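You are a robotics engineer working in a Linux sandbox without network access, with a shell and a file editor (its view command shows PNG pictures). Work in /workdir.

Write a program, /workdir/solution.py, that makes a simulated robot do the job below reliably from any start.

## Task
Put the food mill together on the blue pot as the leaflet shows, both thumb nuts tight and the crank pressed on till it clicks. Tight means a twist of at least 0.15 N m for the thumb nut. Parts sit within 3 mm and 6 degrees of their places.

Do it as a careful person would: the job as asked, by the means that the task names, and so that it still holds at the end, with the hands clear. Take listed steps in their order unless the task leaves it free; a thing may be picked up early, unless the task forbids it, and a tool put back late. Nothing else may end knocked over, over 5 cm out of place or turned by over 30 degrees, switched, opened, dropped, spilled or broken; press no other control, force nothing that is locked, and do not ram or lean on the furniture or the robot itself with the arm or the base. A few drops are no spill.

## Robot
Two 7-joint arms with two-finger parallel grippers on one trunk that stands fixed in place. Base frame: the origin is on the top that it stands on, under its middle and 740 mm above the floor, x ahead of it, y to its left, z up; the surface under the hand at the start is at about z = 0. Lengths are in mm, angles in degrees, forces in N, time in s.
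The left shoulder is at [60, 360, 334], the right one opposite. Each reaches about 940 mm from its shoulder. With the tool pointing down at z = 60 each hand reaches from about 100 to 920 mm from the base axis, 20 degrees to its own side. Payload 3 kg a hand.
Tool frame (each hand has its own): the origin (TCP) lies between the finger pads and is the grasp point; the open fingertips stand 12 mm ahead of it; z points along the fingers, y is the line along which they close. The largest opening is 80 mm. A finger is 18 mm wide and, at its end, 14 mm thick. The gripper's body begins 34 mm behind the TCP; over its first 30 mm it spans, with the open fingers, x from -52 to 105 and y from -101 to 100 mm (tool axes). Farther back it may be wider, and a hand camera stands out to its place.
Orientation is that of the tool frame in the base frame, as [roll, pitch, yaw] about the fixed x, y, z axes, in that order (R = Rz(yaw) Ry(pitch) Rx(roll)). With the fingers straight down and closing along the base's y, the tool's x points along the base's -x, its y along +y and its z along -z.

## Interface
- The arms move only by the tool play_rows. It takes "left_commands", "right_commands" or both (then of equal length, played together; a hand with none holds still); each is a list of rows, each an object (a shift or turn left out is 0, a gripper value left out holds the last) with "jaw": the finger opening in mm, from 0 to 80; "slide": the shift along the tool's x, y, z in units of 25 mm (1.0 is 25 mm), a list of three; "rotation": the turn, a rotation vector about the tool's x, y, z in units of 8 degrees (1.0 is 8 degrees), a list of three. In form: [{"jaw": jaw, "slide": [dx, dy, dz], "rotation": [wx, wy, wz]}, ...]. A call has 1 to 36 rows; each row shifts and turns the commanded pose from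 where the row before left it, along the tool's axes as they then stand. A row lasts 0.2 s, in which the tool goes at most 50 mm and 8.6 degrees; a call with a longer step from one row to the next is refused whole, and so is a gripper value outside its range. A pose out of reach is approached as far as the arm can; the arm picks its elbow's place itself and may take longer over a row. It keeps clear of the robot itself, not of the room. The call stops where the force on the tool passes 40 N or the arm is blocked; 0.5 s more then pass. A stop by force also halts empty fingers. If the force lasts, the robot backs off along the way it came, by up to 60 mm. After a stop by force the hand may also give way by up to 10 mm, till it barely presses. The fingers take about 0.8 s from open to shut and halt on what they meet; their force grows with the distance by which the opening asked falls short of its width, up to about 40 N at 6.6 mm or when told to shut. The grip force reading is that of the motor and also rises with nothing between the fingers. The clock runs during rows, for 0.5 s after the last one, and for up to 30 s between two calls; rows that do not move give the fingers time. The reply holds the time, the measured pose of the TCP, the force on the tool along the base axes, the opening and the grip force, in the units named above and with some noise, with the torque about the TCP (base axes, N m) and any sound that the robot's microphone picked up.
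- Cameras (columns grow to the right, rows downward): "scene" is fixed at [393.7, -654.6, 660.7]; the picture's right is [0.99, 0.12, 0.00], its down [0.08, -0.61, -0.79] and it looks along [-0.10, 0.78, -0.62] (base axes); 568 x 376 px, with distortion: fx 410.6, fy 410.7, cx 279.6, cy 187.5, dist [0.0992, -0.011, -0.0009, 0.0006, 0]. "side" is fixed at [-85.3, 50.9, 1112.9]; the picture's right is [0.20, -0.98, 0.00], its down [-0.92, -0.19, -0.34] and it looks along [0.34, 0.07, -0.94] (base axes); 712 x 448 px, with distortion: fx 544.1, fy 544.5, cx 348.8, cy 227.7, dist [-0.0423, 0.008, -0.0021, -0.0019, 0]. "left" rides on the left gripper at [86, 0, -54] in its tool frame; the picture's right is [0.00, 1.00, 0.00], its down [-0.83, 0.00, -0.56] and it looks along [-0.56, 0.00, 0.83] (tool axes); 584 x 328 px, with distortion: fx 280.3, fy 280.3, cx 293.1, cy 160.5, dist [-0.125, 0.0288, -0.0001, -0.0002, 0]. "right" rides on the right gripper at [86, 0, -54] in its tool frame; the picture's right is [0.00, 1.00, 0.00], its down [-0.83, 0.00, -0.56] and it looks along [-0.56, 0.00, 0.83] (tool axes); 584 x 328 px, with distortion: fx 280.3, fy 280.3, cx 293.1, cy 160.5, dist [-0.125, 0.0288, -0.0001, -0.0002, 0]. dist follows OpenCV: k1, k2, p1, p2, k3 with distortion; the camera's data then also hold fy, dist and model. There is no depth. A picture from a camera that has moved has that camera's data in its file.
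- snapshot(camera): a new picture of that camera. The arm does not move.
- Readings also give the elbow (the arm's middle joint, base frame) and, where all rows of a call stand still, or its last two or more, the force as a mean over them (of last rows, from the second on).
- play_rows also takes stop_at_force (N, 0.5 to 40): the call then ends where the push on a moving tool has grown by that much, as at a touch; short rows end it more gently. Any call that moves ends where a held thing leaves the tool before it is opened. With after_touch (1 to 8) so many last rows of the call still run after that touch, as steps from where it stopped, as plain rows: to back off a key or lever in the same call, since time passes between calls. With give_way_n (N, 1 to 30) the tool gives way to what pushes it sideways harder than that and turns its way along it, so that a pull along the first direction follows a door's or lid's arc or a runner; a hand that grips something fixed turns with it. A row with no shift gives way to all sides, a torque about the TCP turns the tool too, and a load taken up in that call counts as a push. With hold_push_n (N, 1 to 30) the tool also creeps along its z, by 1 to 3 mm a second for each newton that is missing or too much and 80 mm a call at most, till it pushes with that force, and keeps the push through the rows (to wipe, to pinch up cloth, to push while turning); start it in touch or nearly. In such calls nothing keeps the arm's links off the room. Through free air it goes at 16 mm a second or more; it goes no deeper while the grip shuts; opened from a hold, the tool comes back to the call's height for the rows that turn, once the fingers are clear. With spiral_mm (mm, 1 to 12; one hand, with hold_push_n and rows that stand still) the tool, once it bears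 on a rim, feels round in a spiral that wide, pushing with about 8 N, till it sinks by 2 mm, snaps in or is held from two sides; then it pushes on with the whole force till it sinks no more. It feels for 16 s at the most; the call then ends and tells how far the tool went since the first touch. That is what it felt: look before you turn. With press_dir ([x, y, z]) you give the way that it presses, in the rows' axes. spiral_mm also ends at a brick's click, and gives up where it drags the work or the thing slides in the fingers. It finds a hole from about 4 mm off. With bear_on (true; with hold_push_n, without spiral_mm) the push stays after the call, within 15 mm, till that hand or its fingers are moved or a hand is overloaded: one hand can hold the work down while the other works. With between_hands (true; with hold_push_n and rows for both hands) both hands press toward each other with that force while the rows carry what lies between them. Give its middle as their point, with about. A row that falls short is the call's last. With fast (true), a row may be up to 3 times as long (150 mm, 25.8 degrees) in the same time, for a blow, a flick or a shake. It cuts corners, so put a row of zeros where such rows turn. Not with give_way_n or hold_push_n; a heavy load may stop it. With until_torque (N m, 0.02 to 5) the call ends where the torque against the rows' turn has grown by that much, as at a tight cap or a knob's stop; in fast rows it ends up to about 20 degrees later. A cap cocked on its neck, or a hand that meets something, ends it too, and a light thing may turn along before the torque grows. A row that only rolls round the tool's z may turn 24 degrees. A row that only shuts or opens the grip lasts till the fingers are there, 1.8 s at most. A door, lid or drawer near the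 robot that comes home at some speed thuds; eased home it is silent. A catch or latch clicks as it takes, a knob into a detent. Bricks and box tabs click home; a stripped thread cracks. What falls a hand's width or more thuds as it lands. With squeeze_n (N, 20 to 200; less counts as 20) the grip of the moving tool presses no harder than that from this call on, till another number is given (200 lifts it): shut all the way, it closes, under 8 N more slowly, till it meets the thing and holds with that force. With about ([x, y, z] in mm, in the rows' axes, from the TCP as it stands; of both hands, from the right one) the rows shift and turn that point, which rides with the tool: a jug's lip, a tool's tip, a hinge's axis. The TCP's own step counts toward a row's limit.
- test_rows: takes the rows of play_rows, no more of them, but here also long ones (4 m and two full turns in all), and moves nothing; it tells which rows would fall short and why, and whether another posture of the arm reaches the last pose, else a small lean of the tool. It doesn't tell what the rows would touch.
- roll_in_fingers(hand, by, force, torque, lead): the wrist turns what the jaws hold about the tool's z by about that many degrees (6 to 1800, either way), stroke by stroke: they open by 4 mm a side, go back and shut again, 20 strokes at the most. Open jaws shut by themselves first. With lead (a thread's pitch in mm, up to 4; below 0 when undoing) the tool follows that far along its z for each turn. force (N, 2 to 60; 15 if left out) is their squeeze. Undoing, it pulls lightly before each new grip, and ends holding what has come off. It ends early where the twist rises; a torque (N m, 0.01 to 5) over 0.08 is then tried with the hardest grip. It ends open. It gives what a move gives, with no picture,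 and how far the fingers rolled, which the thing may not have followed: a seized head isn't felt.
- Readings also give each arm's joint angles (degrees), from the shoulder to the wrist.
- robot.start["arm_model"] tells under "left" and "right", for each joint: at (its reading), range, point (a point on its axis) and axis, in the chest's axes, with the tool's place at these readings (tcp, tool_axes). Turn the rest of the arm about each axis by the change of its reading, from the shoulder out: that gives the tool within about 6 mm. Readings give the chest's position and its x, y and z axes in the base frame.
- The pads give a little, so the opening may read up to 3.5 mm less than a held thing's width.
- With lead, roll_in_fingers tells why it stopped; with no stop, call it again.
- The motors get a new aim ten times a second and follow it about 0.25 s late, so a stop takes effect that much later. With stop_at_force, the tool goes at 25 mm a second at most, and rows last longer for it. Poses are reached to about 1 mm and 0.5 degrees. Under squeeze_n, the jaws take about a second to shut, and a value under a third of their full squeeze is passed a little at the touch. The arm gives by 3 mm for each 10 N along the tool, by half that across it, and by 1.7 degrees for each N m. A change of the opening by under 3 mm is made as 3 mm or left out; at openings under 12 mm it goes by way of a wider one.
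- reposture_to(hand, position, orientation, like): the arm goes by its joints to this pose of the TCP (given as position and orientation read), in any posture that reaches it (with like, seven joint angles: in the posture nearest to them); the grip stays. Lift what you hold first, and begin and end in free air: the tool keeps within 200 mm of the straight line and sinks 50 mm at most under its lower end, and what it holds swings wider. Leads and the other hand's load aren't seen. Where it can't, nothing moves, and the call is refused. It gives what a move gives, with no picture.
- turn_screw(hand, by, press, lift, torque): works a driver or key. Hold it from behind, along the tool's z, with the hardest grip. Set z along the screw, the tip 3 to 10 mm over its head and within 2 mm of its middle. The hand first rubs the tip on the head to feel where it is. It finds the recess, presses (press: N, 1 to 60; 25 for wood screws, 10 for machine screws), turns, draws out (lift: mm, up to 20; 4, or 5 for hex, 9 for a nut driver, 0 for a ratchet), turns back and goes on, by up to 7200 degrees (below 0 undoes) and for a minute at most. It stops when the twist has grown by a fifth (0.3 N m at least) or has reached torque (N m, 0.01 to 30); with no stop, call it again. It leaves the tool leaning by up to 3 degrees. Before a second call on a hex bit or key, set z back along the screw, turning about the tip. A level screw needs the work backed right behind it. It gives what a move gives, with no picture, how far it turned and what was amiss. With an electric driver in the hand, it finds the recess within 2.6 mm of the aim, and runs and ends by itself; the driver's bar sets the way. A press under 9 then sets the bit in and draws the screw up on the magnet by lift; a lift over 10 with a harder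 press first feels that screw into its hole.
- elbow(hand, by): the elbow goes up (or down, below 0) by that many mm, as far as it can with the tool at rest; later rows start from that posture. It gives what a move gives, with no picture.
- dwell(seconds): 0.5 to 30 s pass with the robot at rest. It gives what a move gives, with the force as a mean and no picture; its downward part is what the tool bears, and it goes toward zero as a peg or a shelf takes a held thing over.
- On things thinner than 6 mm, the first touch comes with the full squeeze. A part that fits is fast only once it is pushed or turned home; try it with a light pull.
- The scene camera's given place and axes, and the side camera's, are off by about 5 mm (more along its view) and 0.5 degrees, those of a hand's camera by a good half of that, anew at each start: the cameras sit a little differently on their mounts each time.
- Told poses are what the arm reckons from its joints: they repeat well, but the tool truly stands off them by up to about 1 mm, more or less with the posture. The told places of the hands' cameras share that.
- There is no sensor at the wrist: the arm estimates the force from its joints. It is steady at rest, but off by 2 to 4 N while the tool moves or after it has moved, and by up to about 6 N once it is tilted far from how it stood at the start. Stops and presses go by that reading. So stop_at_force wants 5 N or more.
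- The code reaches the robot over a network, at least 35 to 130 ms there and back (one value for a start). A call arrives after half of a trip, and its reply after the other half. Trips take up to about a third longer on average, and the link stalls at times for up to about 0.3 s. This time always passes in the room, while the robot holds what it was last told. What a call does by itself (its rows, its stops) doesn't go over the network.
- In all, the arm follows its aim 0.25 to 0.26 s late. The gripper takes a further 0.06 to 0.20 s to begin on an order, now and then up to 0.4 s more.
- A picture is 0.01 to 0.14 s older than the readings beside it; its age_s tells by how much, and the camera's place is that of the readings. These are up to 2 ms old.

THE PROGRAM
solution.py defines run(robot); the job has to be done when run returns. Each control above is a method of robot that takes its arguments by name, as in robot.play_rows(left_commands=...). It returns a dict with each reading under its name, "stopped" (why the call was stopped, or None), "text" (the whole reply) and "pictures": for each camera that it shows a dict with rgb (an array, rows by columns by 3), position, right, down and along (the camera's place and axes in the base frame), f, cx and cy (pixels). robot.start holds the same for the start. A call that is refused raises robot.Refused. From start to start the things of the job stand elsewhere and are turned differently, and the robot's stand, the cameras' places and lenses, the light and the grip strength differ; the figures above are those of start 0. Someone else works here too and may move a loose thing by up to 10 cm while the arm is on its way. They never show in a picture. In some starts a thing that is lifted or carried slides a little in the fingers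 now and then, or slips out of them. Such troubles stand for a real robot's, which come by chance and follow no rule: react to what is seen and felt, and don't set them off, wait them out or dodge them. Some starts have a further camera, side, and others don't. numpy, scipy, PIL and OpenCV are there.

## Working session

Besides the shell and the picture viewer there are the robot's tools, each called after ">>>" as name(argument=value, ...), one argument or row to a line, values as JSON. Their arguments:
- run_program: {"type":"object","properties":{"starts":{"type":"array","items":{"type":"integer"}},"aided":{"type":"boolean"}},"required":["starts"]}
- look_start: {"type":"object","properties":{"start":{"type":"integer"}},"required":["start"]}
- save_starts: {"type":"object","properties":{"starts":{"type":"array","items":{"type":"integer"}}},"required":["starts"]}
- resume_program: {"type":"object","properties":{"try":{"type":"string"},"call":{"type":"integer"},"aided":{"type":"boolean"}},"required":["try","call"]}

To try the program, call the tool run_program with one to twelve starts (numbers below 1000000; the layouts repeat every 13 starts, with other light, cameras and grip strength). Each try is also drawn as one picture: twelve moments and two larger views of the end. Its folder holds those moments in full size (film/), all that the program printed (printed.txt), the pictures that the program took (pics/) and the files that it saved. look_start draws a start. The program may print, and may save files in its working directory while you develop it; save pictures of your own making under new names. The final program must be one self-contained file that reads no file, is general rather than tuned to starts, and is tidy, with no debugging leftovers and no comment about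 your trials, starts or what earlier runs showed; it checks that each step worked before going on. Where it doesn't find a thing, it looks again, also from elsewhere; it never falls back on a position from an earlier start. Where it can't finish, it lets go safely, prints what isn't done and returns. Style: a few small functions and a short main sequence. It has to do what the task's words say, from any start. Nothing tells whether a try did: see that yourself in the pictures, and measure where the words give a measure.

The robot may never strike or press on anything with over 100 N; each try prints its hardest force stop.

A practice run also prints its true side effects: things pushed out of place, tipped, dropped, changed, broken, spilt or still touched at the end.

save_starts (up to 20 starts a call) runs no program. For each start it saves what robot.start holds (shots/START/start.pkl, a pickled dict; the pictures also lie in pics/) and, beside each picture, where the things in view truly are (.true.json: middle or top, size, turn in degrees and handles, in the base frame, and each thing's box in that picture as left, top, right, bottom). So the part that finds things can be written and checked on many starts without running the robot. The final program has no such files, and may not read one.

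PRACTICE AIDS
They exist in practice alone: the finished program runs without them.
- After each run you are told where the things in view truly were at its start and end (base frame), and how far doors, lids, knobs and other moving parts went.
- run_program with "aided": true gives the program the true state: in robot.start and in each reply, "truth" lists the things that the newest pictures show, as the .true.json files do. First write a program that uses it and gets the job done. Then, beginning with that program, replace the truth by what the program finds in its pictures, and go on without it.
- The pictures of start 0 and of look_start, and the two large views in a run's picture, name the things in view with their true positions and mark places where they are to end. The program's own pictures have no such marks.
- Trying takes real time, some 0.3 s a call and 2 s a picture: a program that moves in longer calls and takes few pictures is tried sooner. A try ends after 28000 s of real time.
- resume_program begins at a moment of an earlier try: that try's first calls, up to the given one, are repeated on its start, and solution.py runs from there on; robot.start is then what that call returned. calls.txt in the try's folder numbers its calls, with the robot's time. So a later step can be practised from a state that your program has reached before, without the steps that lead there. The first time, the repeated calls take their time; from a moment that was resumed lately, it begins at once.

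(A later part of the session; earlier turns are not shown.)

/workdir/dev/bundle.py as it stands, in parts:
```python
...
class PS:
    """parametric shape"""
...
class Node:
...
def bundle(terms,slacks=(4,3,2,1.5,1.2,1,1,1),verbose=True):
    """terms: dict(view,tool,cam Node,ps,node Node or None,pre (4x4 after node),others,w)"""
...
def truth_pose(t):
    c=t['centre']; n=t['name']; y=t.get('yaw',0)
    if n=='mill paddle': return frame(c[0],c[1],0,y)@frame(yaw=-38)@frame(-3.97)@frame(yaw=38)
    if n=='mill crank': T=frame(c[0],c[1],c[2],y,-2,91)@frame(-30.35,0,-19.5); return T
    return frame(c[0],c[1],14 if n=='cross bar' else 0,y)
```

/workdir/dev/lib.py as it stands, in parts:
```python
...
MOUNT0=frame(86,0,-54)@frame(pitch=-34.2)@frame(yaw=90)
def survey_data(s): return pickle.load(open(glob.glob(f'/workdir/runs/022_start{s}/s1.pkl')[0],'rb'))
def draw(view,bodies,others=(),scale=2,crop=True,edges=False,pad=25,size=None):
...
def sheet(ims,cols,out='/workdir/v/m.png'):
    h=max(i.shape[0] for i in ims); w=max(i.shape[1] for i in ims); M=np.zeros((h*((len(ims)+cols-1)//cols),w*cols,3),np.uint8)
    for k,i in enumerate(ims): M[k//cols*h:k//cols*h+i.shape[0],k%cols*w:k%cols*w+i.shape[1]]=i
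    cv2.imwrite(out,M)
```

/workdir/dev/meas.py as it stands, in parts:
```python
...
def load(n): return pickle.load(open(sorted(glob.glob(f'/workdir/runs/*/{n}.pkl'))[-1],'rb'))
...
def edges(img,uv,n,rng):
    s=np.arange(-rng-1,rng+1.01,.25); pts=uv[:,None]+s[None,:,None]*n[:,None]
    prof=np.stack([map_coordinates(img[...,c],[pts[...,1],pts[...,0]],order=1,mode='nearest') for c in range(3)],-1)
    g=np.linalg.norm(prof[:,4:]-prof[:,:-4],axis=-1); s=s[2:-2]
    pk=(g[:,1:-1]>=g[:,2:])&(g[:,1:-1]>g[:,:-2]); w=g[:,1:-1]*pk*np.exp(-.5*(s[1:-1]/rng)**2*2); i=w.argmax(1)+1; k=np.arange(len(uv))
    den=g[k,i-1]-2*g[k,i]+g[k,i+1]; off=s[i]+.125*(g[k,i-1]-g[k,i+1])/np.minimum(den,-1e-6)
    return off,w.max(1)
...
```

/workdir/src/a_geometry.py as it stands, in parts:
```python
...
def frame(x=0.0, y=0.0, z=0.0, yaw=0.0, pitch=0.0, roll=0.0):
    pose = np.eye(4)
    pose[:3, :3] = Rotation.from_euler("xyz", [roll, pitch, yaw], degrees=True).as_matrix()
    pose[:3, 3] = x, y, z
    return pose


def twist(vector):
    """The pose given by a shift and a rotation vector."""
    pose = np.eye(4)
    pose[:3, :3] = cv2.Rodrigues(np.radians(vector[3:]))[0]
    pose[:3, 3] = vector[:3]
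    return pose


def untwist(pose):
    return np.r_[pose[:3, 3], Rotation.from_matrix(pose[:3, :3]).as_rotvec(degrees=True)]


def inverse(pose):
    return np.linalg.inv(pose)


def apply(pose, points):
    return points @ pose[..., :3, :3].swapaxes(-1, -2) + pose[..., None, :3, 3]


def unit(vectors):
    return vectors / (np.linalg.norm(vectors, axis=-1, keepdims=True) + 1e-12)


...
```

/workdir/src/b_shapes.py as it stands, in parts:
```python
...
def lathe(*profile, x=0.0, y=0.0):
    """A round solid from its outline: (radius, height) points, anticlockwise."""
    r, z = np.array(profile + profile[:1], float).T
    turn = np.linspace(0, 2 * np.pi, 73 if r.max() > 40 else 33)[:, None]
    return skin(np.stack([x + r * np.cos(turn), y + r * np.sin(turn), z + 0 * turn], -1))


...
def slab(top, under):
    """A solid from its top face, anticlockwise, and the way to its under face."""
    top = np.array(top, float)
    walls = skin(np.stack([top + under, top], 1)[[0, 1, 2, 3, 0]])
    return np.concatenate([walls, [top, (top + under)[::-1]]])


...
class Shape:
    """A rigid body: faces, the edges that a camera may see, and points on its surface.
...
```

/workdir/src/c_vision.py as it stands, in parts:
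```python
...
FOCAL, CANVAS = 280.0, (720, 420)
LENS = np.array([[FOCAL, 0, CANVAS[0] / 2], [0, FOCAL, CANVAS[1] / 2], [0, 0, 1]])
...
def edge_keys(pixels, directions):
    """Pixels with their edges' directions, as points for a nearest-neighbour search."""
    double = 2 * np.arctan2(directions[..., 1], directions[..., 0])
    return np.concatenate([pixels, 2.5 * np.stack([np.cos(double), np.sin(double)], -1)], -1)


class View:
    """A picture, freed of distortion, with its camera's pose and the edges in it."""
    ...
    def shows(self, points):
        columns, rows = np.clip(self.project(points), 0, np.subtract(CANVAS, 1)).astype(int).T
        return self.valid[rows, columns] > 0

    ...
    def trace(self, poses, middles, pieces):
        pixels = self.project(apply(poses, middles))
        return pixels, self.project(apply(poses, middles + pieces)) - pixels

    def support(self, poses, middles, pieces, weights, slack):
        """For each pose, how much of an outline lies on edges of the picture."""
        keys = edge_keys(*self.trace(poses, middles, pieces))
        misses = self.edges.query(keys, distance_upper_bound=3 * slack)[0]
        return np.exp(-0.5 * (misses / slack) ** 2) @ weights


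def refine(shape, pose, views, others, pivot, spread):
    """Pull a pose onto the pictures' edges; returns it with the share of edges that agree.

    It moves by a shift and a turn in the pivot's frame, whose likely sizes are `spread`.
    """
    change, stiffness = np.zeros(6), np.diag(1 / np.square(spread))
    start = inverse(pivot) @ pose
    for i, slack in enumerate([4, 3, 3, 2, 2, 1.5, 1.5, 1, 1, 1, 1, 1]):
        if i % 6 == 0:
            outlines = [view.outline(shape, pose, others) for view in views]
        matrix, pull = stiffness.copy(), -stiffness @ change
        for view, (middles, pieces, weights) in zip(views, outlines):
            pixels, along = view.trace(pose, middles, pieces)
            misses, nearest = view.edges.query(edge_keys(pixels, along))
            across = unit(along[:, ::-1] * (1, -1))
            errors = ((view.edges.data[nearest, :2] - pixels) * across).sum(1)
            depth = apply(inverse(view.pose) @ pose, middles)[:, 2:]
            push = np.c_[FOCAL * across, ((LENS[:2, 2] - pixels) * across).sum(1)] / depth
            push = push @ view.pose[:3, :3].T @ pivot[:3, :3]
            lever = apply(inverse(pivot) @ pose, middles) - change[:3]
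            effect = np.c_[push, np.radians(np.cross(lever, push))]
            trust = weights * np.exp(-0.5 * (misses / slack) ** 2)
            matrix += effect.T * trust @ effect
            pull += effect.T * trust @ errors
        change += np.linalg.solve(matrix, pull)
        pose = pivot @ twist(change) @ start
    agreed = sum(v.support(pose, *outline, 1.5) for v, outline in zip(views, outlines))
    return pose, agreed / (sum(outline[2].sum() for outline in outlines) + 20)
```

View /workdir/v/m.png

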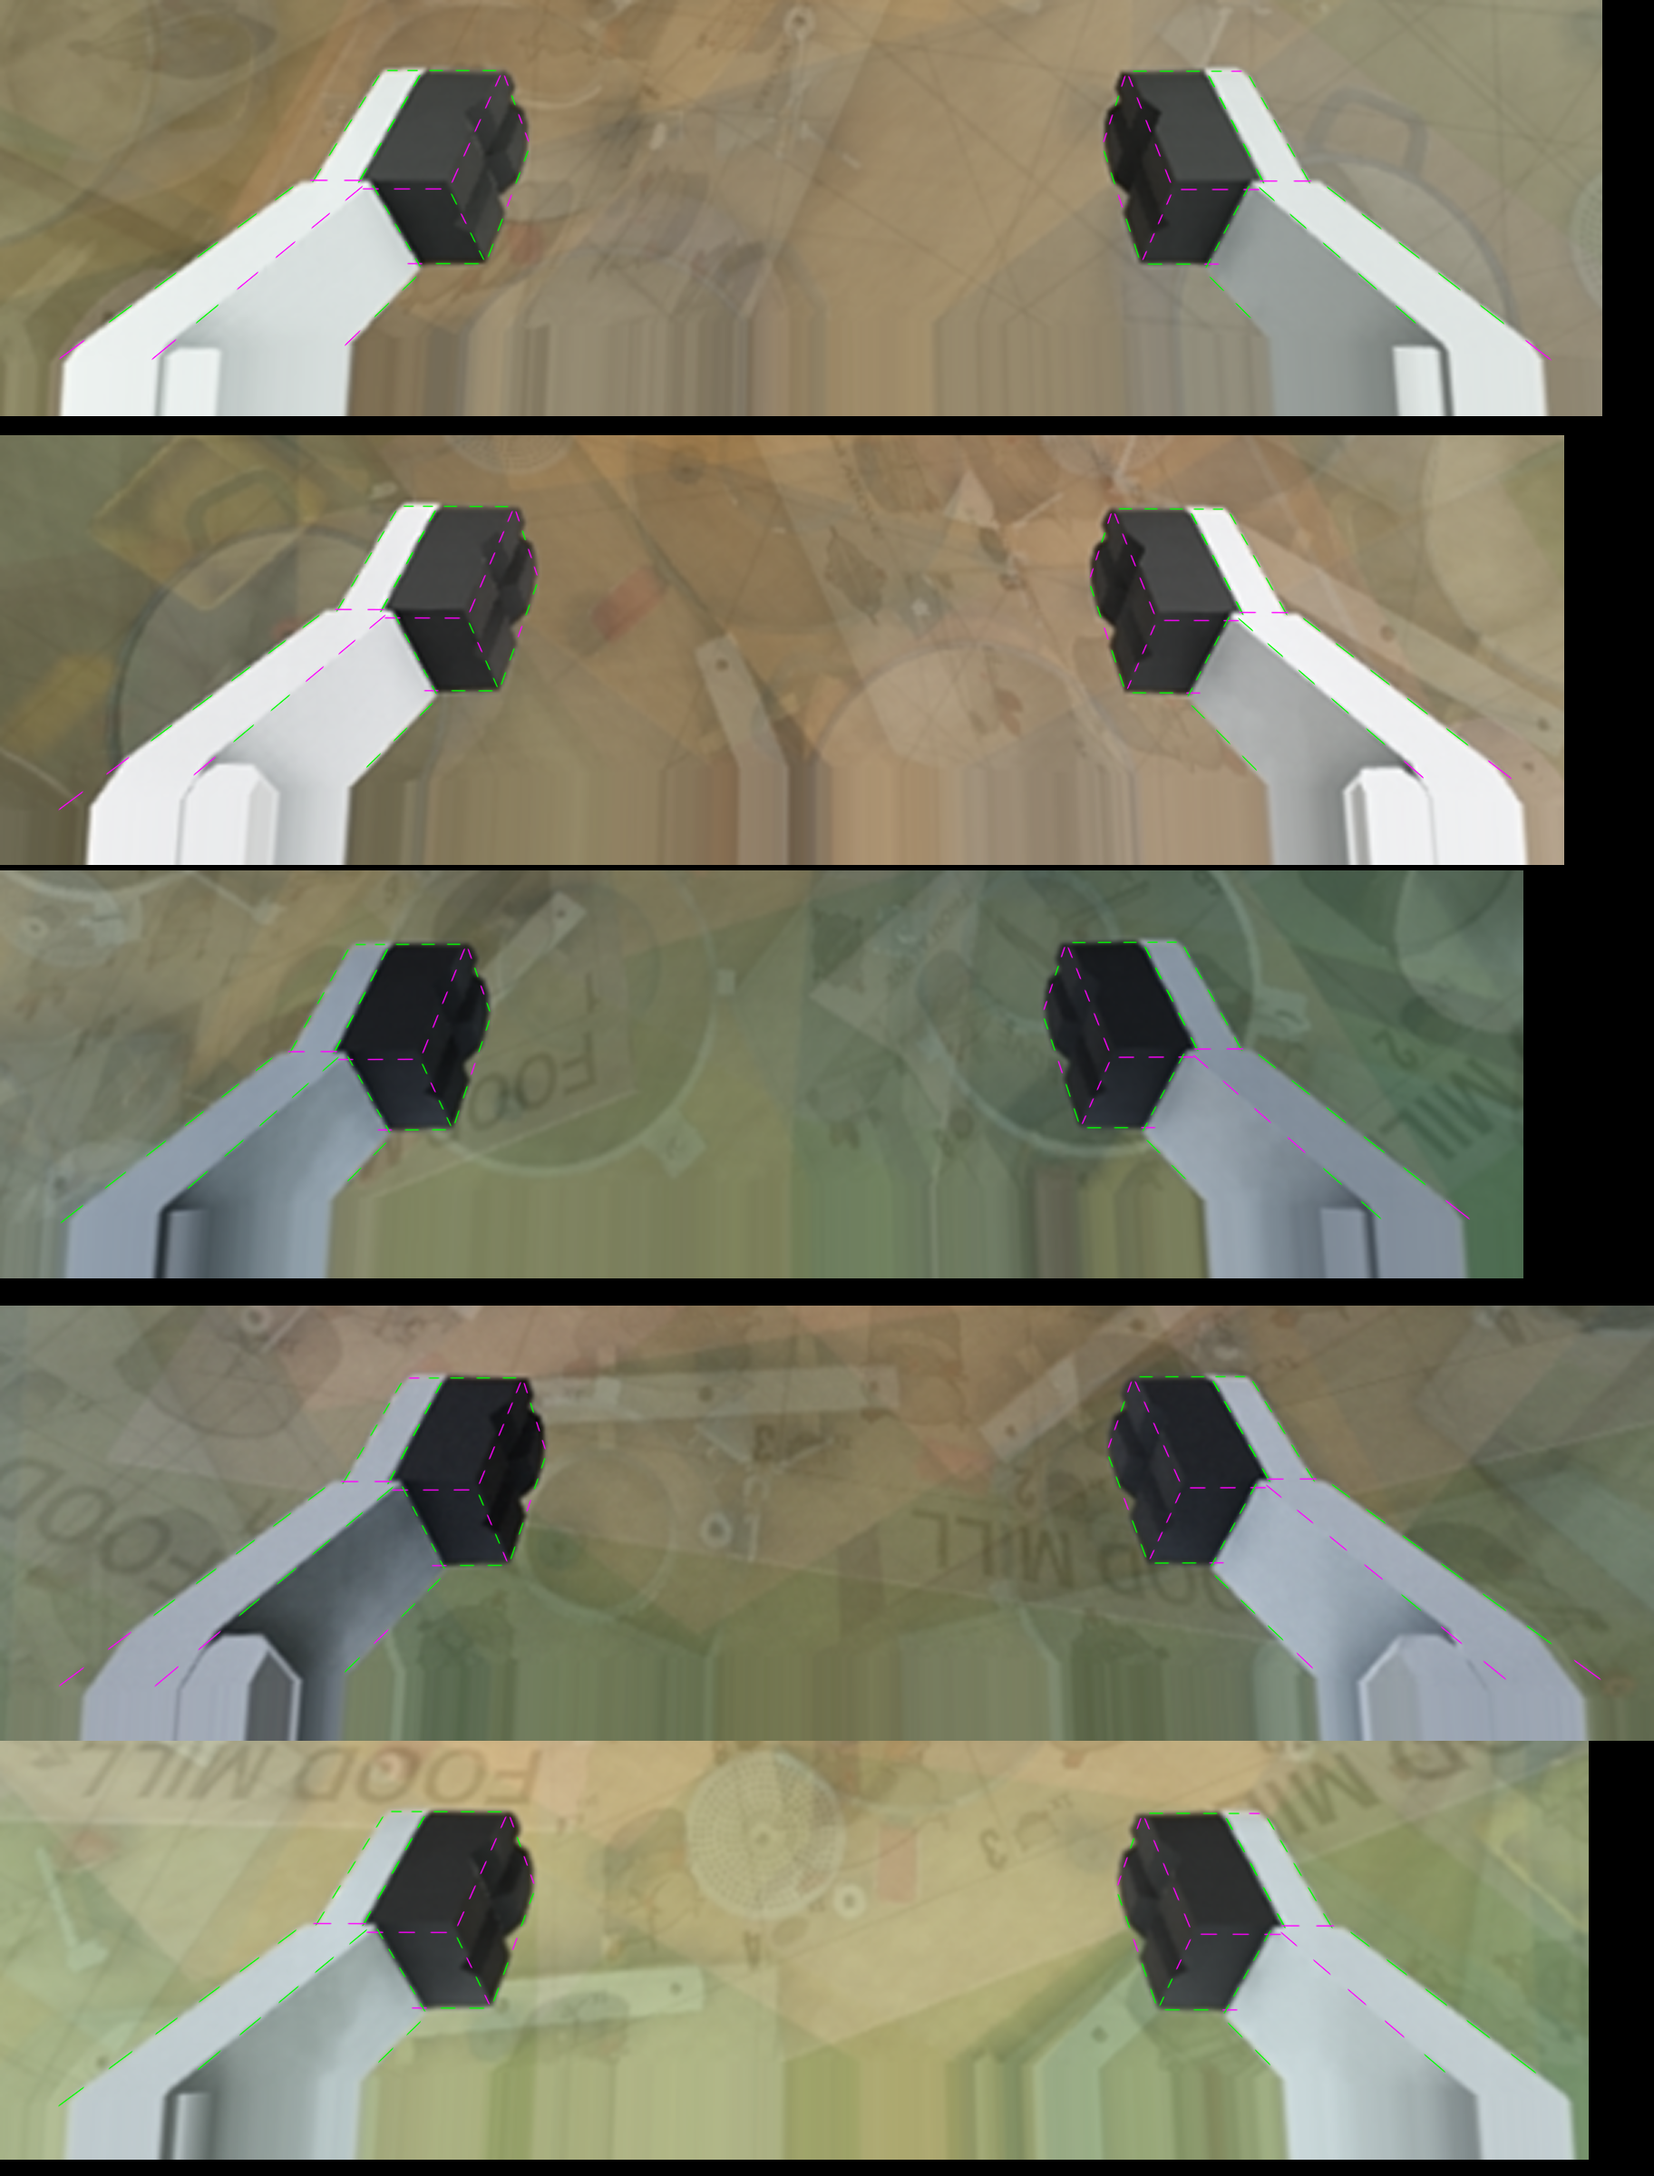

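```bash
cd /workdir && cat > dev/t5.py <<'EOF'
exec(open('/workdir/dev/bundle.py').read())
def fingf(a,b,yi,yo,zt,zb,yt,ys,yt3,y4,y5,a2,b2):
    def ex(pts,a,b): return slab([(a,y,z) for y,z in pts],(-a-b,0,0))
    return [ex([(yi,zb),(yo,zb),(yo,zt),(yi,zt)],a,b),ex([(yo+.02,zb),(yt,zb),(yt,zt),(yo+.02,zt)],a,b),ex([(y5,-30),(y4,-30),(yt3,zb-.02),(ys,zb-.02)],a2,b2)]
def both(op):
    def f(**p):
        A=[apply(frame(y=op/2),s) for s in fingf(**p)]; return A+[s[:,::-1]*(1,-1,1) for s in A]
    return f
P=dict(a=8.7,b=8.7,yi=-.3,yo=9.6,zt=11,zb=-5,yt=14.7,ys=7.6,yt3=15,y4=31,y5=22.2,a2=9.4,b2=9.4)
class Shared(PS):
    pass
X0=pickle.load(open('v/cams0.pkl','rb'))
one=PS('finger',fingf,P,sig=2)
terms=[]; cams={}
MIR=np.diag([1.,-1,1,1])
for s in range(100,112):
    d=survey_data(s)
    for arm in ('left','right'):
        cam=cams[s,arm]=Node(MOUNT0@twist(X0[s,arm]),[.7,.7,.7,.1,.1,.1])
        es=[e for e in d['log'] if e['arm']==arm and e['tag']=='survey']
        pics=[(dict(es[0]['pic'],rgb=np.mean([e['pic']['rgb'] for e in es],0)),80)]+[(e['pic'],e['opening']) for e in d['log'] if e['arm']==arm and e['tag']=='finger'][:2]
        for p,op in pics:
            op=round(op/10)*10
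            # second finger through the mirrored picture
            v=View(p,MOUNT0)
            terms.append(dict(view=v,tool=np.eye(4),cam=cam,node=Node(frame(y=op/2),[1e-3,1e-3 if op==80 else .1]+[1e-3]*4),ps=one,w=.3,op=op))
            terms.append(dict(view=v,tool=np.eye(4),cam=cam,node=Node(frame(y=-op/2),[1e-3,1e-3 if op==80 else .1]+[1e-3]*4),pre=MIR,ps=one,w=.3,op=op))
bundle(terms,(5,4,3,3,2,2,1.5,1.5,1,1,1,1))
D=np.array([c.x for c in cams.values()]); print(D.mean(0),D.std(0))
X=np.array([untwist(inverse(MOUNT0)@c.pose) for c in cams.values()]); print(X.mean(0),X.std(0))
print(np.array([t['node'].x[1] for t in terms if t['op']!=80]).reshape(-1,4)[:8])
sheet([draw(t['view'],[(one.shape,t['node'].pose)],scale=5) for t in terms[:12:2]],3)
EOF
export OMP_NUM_THREADS=1 OPENBLAS_NUM_THREADS=1; time python3 dev/t5.py
```

```text
finger score 0.739 rms 0.375 a=8.53(±0.1), b=8.67(±0.2), yi=-0.09, yo=9.25, zt=9.60(±0.1), zb=-5.50(±0.1), yt=14.31, ys=8.01, yt3=15.32, y4=31.32(±0.1), y5=22.57(±0.1), a2=8.85(±0.1), b2=10.26(±0.2)
[-0.08 -0.01  0.    0.05  0.   -0.01] [0.5  0.75 0.42 0.05 0.05 0.07]
[ 0.22  0.39 -0.31 -0.03  0.04 -0.06] [1.76 1.39 2.99 0.18 0.14 0.16]
[[ 0.04  0.01  0.03  0.02]
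 [-0.04 -0.02 -0.01 -0.06]
 [-0.03  0.02 -0.01 -0.03]
 [-0.02 -0.01 -0.05 -0.01]
 [-0.03  0.01  0.    0.02]
 [-0.01 -0.01 -0.   -0.04]
 [-0.03 -0.   -0.02 -0.01]
 [-0.03 -0.01  0.   -0.02]]
real	0m4.273s
user	0m4.181s
sys	0m0.436s
```

View /workdir/v/m.png

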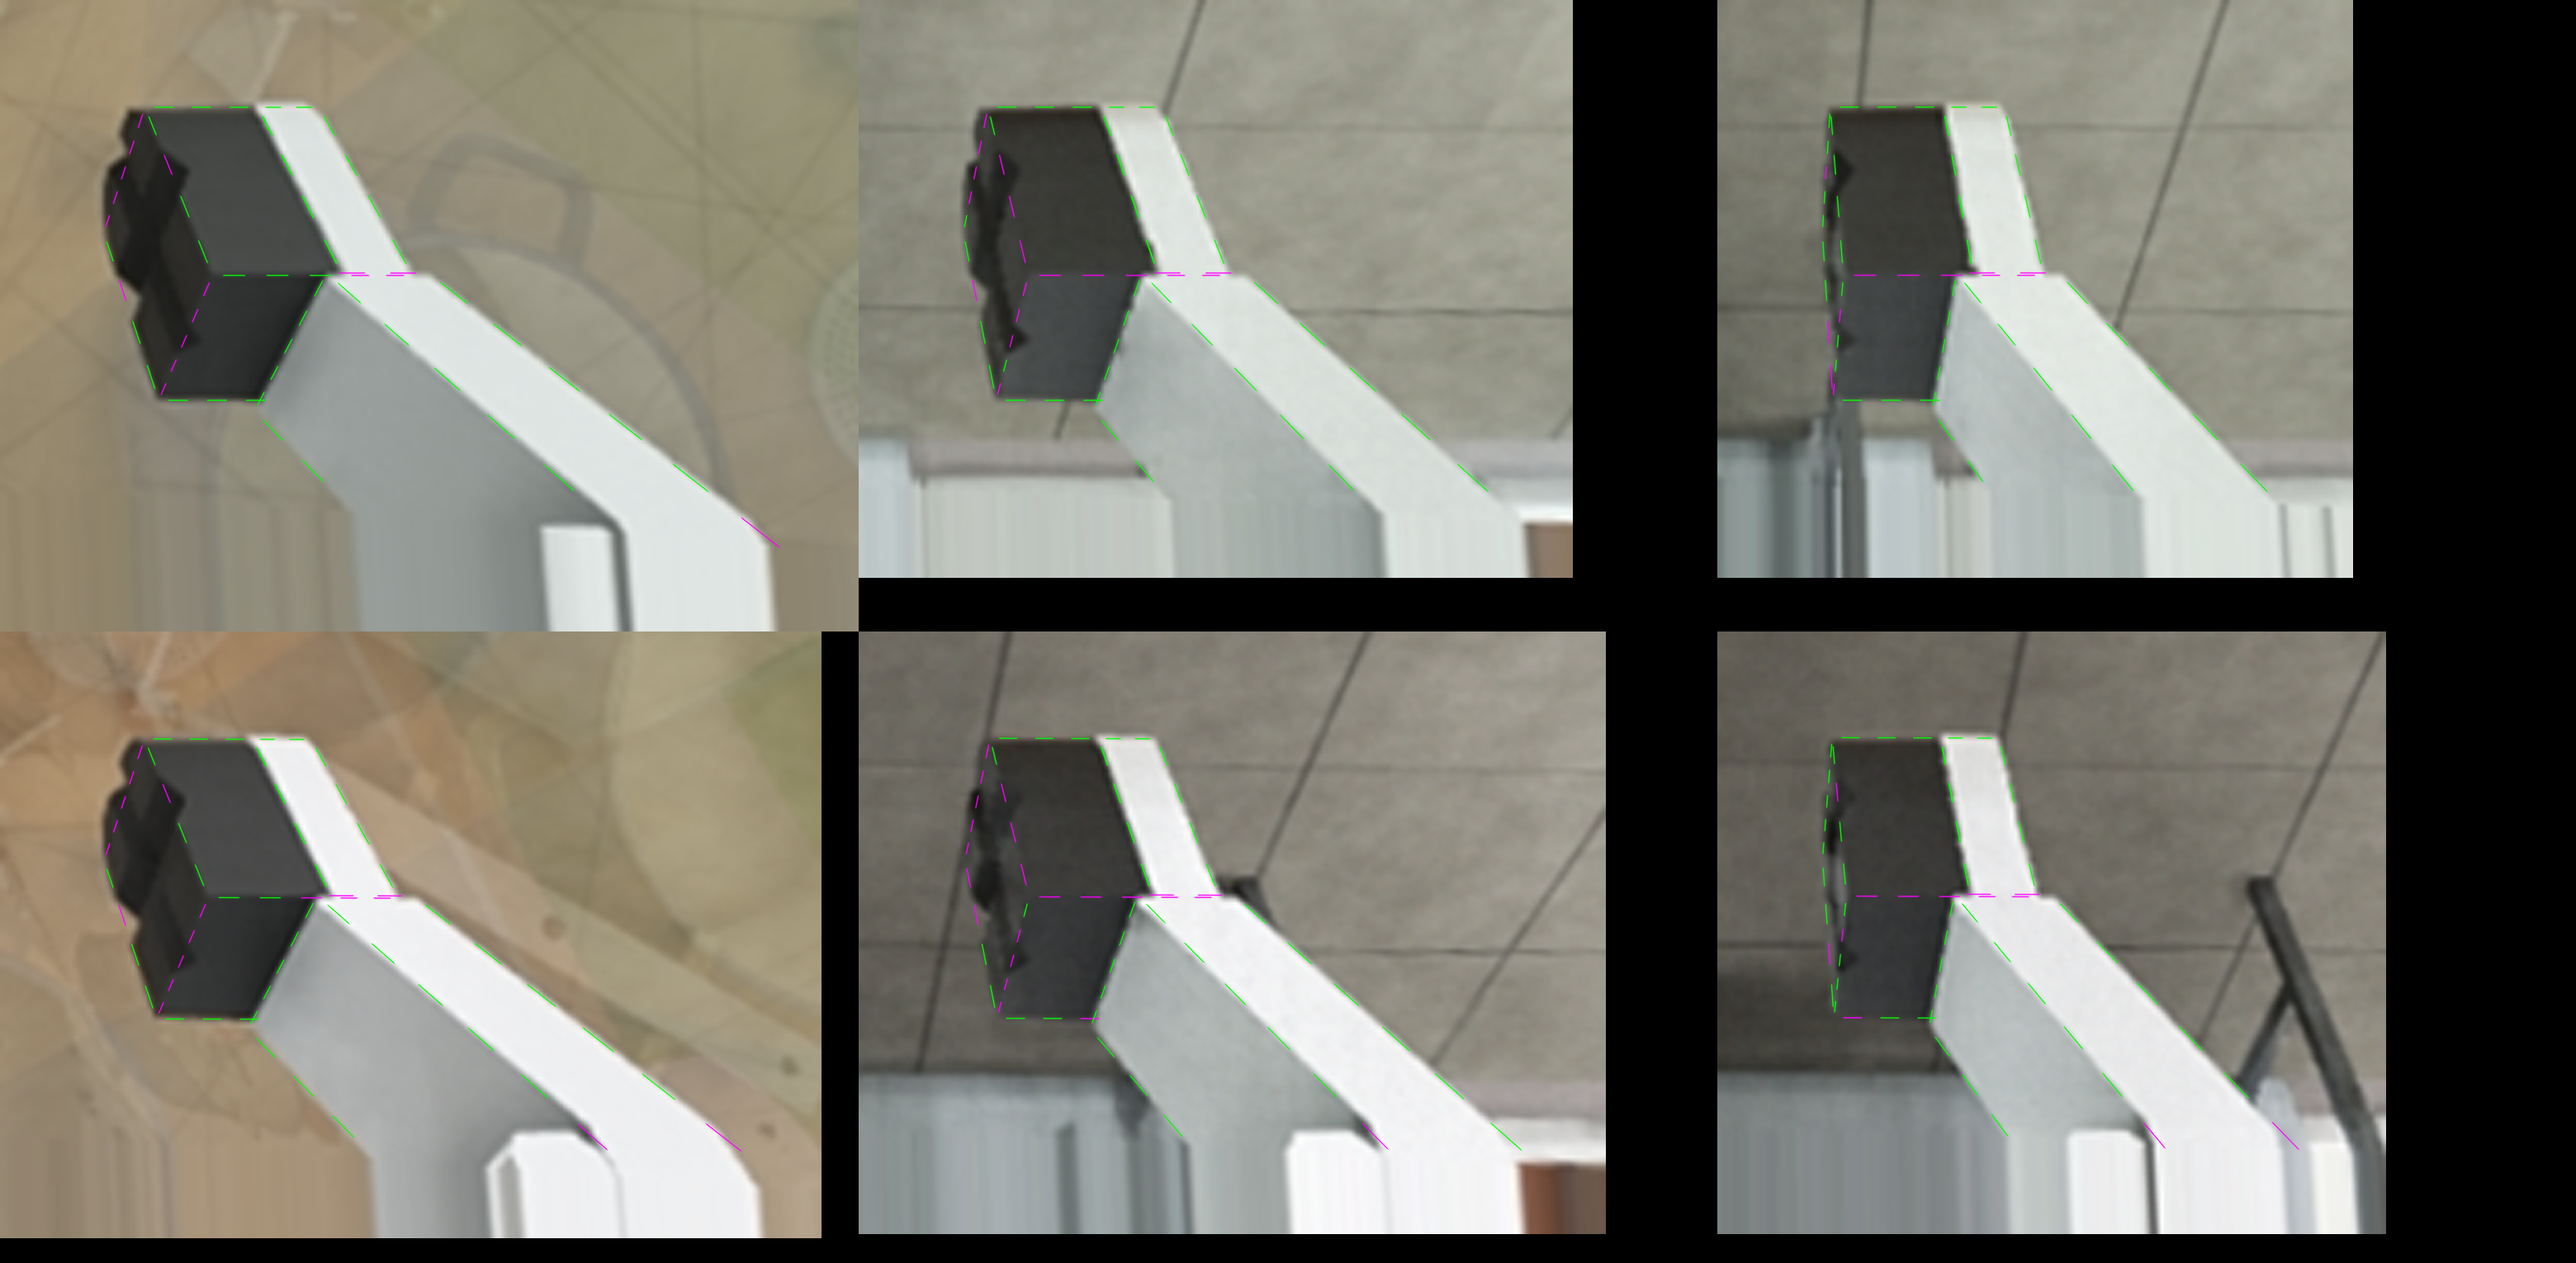

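```bash
cd /workdir && python3 - <<'EOF'
s=open('src/c_vision.py').read()
i=s.index("def refine(")
s=s[:i]+'''def refine(shape, views, others, pivot, start, change, spread):
    """Pull a pose onto the pictures' edges; returns the change and the share that agrees."""
    stiffness = np.diag(1 / np.square(spread))
    pose = pivot @ twist(change) @ start
    for i, slack in enumerate([4, 3, 3, 2, 2, 1.5, 1.5, 1, 1, 1, 1, 1]):
        if i % 6 == 0:
            outlines = [view.outline(shape, pose, others) for view in views]
        matrix, pull = stiffness.copy(), -stiffness @ change
        for view, (middles, pieces, weights) in zip(views, outlines):
            pixels, along = view.trace(pose, middles, pieces)
            misses, nearest = view.edges.query(edge_keys(pixels, along))
            across = unit(along[:, ::-1] * (1, -1))
            errors = ((view.edges.data[nearest, :2] - pixels) * across).sum(1)
            depth = apply(inverse(view.pose) @ pose, middles)[:, 2:]
            push = np.c_[FOCAL * across, ((LENS[:2, 2] - pixels) * across).sum(1)] / depth
            push = push @ view.pose[:3, :3].T @ pivot[:3, :3]
            lever = apply(inverse(pivot) @ pose, middles) - change[:3]
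            effect = np.c_[push, np.radians(np.cross(lever, push))]
            trust = weights * np.exp(-0.5 * (misses / slack) ** 2)
            matrix += effect.T * trust @ effect
            pull += effect.T * trust @ errors
        change = change + np.linalg.solve(matrix, pull)
        pose = pivot @ twist(change) @ start
    agreed = sum(v.support(pose, *outline, 1.5) for v, outline in zip(views, outlines))
    return change, agreed / (sum(outline[2].sum() for outline in outlines) + 20)


def fit(shape, pose, views, others, spread, pivot=None):
    """The pose near the given one that best matches the pictures, and how well (0 to 1).

    `spread` is the likely error: three shifts and three turns, in the pivot's frame.
    """
    pivot = frame(*pose[:3, 3]) if pivot is None else pivot
    start = inverse(pivot) @ pose
    changes = np.random.default_rng(0).normal(size=(400, 6)) * spread
    poses = pivot @ np.array([twist(change) for change in changes]) @ start
    ratings = np.zeros(len(poses))
    for view in views:
        outline = view.outline(shape, pose, others)
        stride = len(outline[0]) // 120 + 1
        ratings += stride * view.support(poses, *(a[::stride] for a in outline), 3)
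    fits = [refine(shape, views, others, pivot, start, change, spread)
            for change in [np.zeros(6), *changes[np.argsort(-ratings)[:3]]]]
    change, score = max(fits, key=lambda f: f[1] - 0.003 * np.sum((f[0] / spread) ** 2))
    return pivot @ twist(change) @ start, score
'''
open('src/c_vision.py','w').write(s)
EOF
cat > dev/t5b.py <<'EOF'
s=open('/workdir/dev/t5.py').read()
s=s.replace("def fingf(a,b,yi,yo,zt,zb,yt,ys,yt3,y4,y5,a2,b2):","def fingf(a,yi,yo,zt,zb,yt,ys,yt3,y4,y5,a2):\n    b=a;b2=a2").replace("b=8.7,","").replace(",b2=9.4","").replace("zt=11,zb=-5,","zt=9.6,zb=-5.5,").replace("(5,4,3,3,2,2,1.5,1.5,1,1,1,1)","(3,2,2,1.5,1.5,1,1,1,1)")
s+="\npickle.dump({k:c.pose for k,c in cams.items()},open('v/cams.pkl','wb'))"
exec(s)
EOF
export OMP_NUM_THREADS=1 OPENBLAS_NUM_THREADS=1; time python3 dev/t5b.py | head -3
cat > dev/t6.py <<'EOF'
exec(open('/workdir/dev/bundle.py').read())
cams=pickle.load(open('v/cams.pkl','rb'))
FING=Shape([box(-10,10,0,15,-6,12),slab([(10,14,-34),(10,32,-34),(10,16,-6),(10,10,-6)],(-20,0,0))])
leaf=PS('leaf',lambda w,y0,z0,y1,z1,y2,t,by:[slab([(-w,y0,z0),(w,y0,z0),(w,y1,z1),(-w,y1,z1)],(0,t,-t*.6)),box(-w,w,by,y2,0,2)],dict(w=210,y0=-96,z0=4,y1=60,z1=265,y2=96,t=3,by=-93),sig=10)
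terms=[]
for s in range(100,112):
    d=survey_data(s); t=[t for t in d['truth'] if t['name']=='leaflet'][0]; print(t['centre'],t['yaw'],end='; ')
    nd=Node(truth_pose(t),[.3,.3,.05,.05,.05,.5])
    for e in d['log']:
        if e['tag']!='survey': continue
        tool=e['tool']; cam=Node(cams[s,e['arm']],[1e-3]*6); v=View(e['pic'],tool@cam.pose,[(FING,tool@frame(y=40)),(FING,tool@frame(y=-40,yaw=180))])
        if v.shows(nd.pose[None,:3,3])[0] and s%2: terms.append(dict(view=v,tool=tool,cam=cam,node=nd,ps=leaf,w=.2))
bundle(terms,(12,10,8,6,5,4,3,2,2,1.5))
sheet([draw(t['view'],[(leaf.shape,t['node'].pose)],size=(600,400)) for t in terms[::3][:12]],3)
EOF
python3 dev/t6.py
```

```text
finger score 0.749 rms 0.389 a=8.60, yi=-0.04, yo=9.34, zt=9.72(±0.1), zb=-5.50(±0.1), yt=14.41, ys=8.00, yt3=14.78, y4=30.81(±0.1), y5=21.65, a2=9.68
[-0.08 -0.25 -0.17  0.02  0.   -0.01] [0.5  0.76 0.42 0.05 0.05 0.07]
[ 0.22  0.14 -0.49 -0.06  0.04 -0.06] [1.75 1.38 3.   0.18 0.14 0.16]
[157.0, -47.0, 133.0] 90.0; [686.0, -140.0, 133.0] -82.0; [692.0, 180.0, 133.0] -81.0; [636.0, 275.0, 133.0] -93.0; [671.0, 126.0, 133.0] -89.0; [689.0, 239.0, 133.0] -83.0; [185.0, -26.0, 133.0] 86.0; [674.0, -263.0, 133.0] 176.0; [664.0, -269.0, 133.0] -169.0; [182.0, -75.0, 133.0] 91.0; [204.0, -101.0, 133.0] 92.0; [681.0, 139.0, 133.0] -100.0; leaf score 0.844 rms 0.574 w=210.05, y0=-96.44(±0.1), z0=5.51(±0.1), y1=56.07(±0.2), z1=264.47, y2=96.41(±0.2), t=0.20, by=-92.90(±0.2)
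real	0m3.861s
user	0m3.765s
sys	0m0.445s
```

View /workdir/v/m.png

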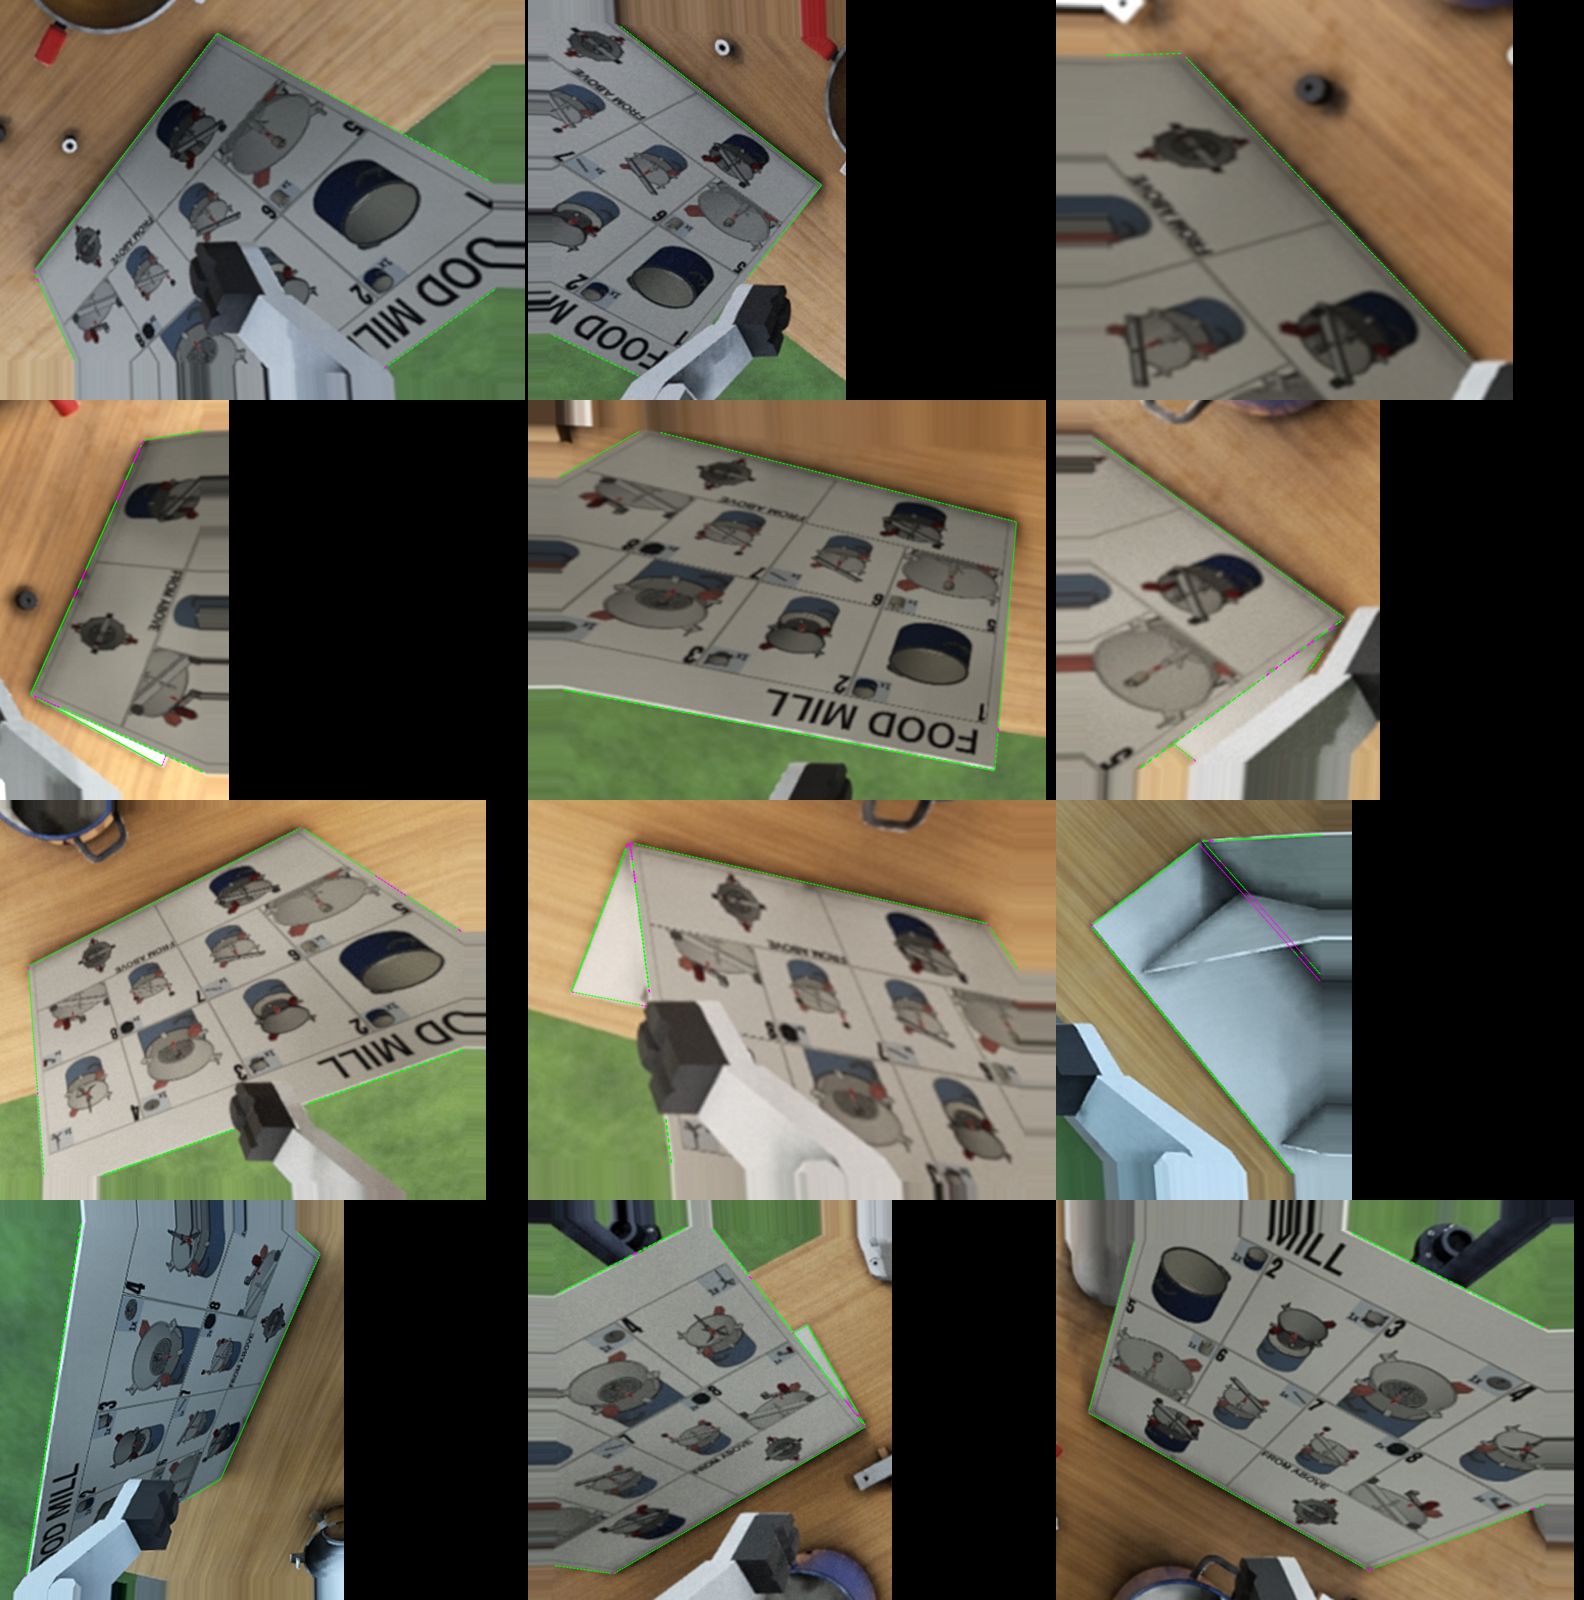

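```bash
cd /workdir && cat > dev/t7.py <<'EOF'
exec(open('/workdir/dev/bundle.py').read())
cams=pickle.load(open('v/cams.pkl','rb'))
STAND=Shape([rod(52,0,55),box(-100,48,-30,30,55,125),rod(20,125,700),*[s for y in (-360,360) for s in (lathe((0,0),(78,0),(64,140),(64,400),(0,400),x=60,y=y),box(-95,50,y-96,y+96,0,20),box(-95,50,y-70,y+70,20.1,100))]])
ims=[]
for s,ks in ((104,(1,2,3,13,14)),(107,(3,14))):
    d=survey_data(s)
    for k in ks:
        e=d['log'][k]; v=View(e['pic'],e['tool']@cams[s,e['arm']]); ims.append(draw(v,[(STAND,np.eye(4))],crop=False,scale=1.3))
for s in (107,106,108):
    p=survey_data(s); import json; j=json.load(open(f'runs/022_start{s}/pics/000_scene.json')); j['rgb']=cv2.imread(f'runs/022_start{s}/pics/000_scene.png')[...,::-1]
    C=np.eye(4); C[:3,:3]=np.c_[j['right'],j['down'],j['along']]; C[:3,3]=j['position']
    v=View(j,C); ims.append(draw(v,[(STAND,np.eye(4))],crop=False,scale=2.2)[150:700,330:1266])
sheet([i[:400] for i in ims[:6]]+ims[6:],2)
EOF
python3 dev/t7.py
```

```text
(no output)
```

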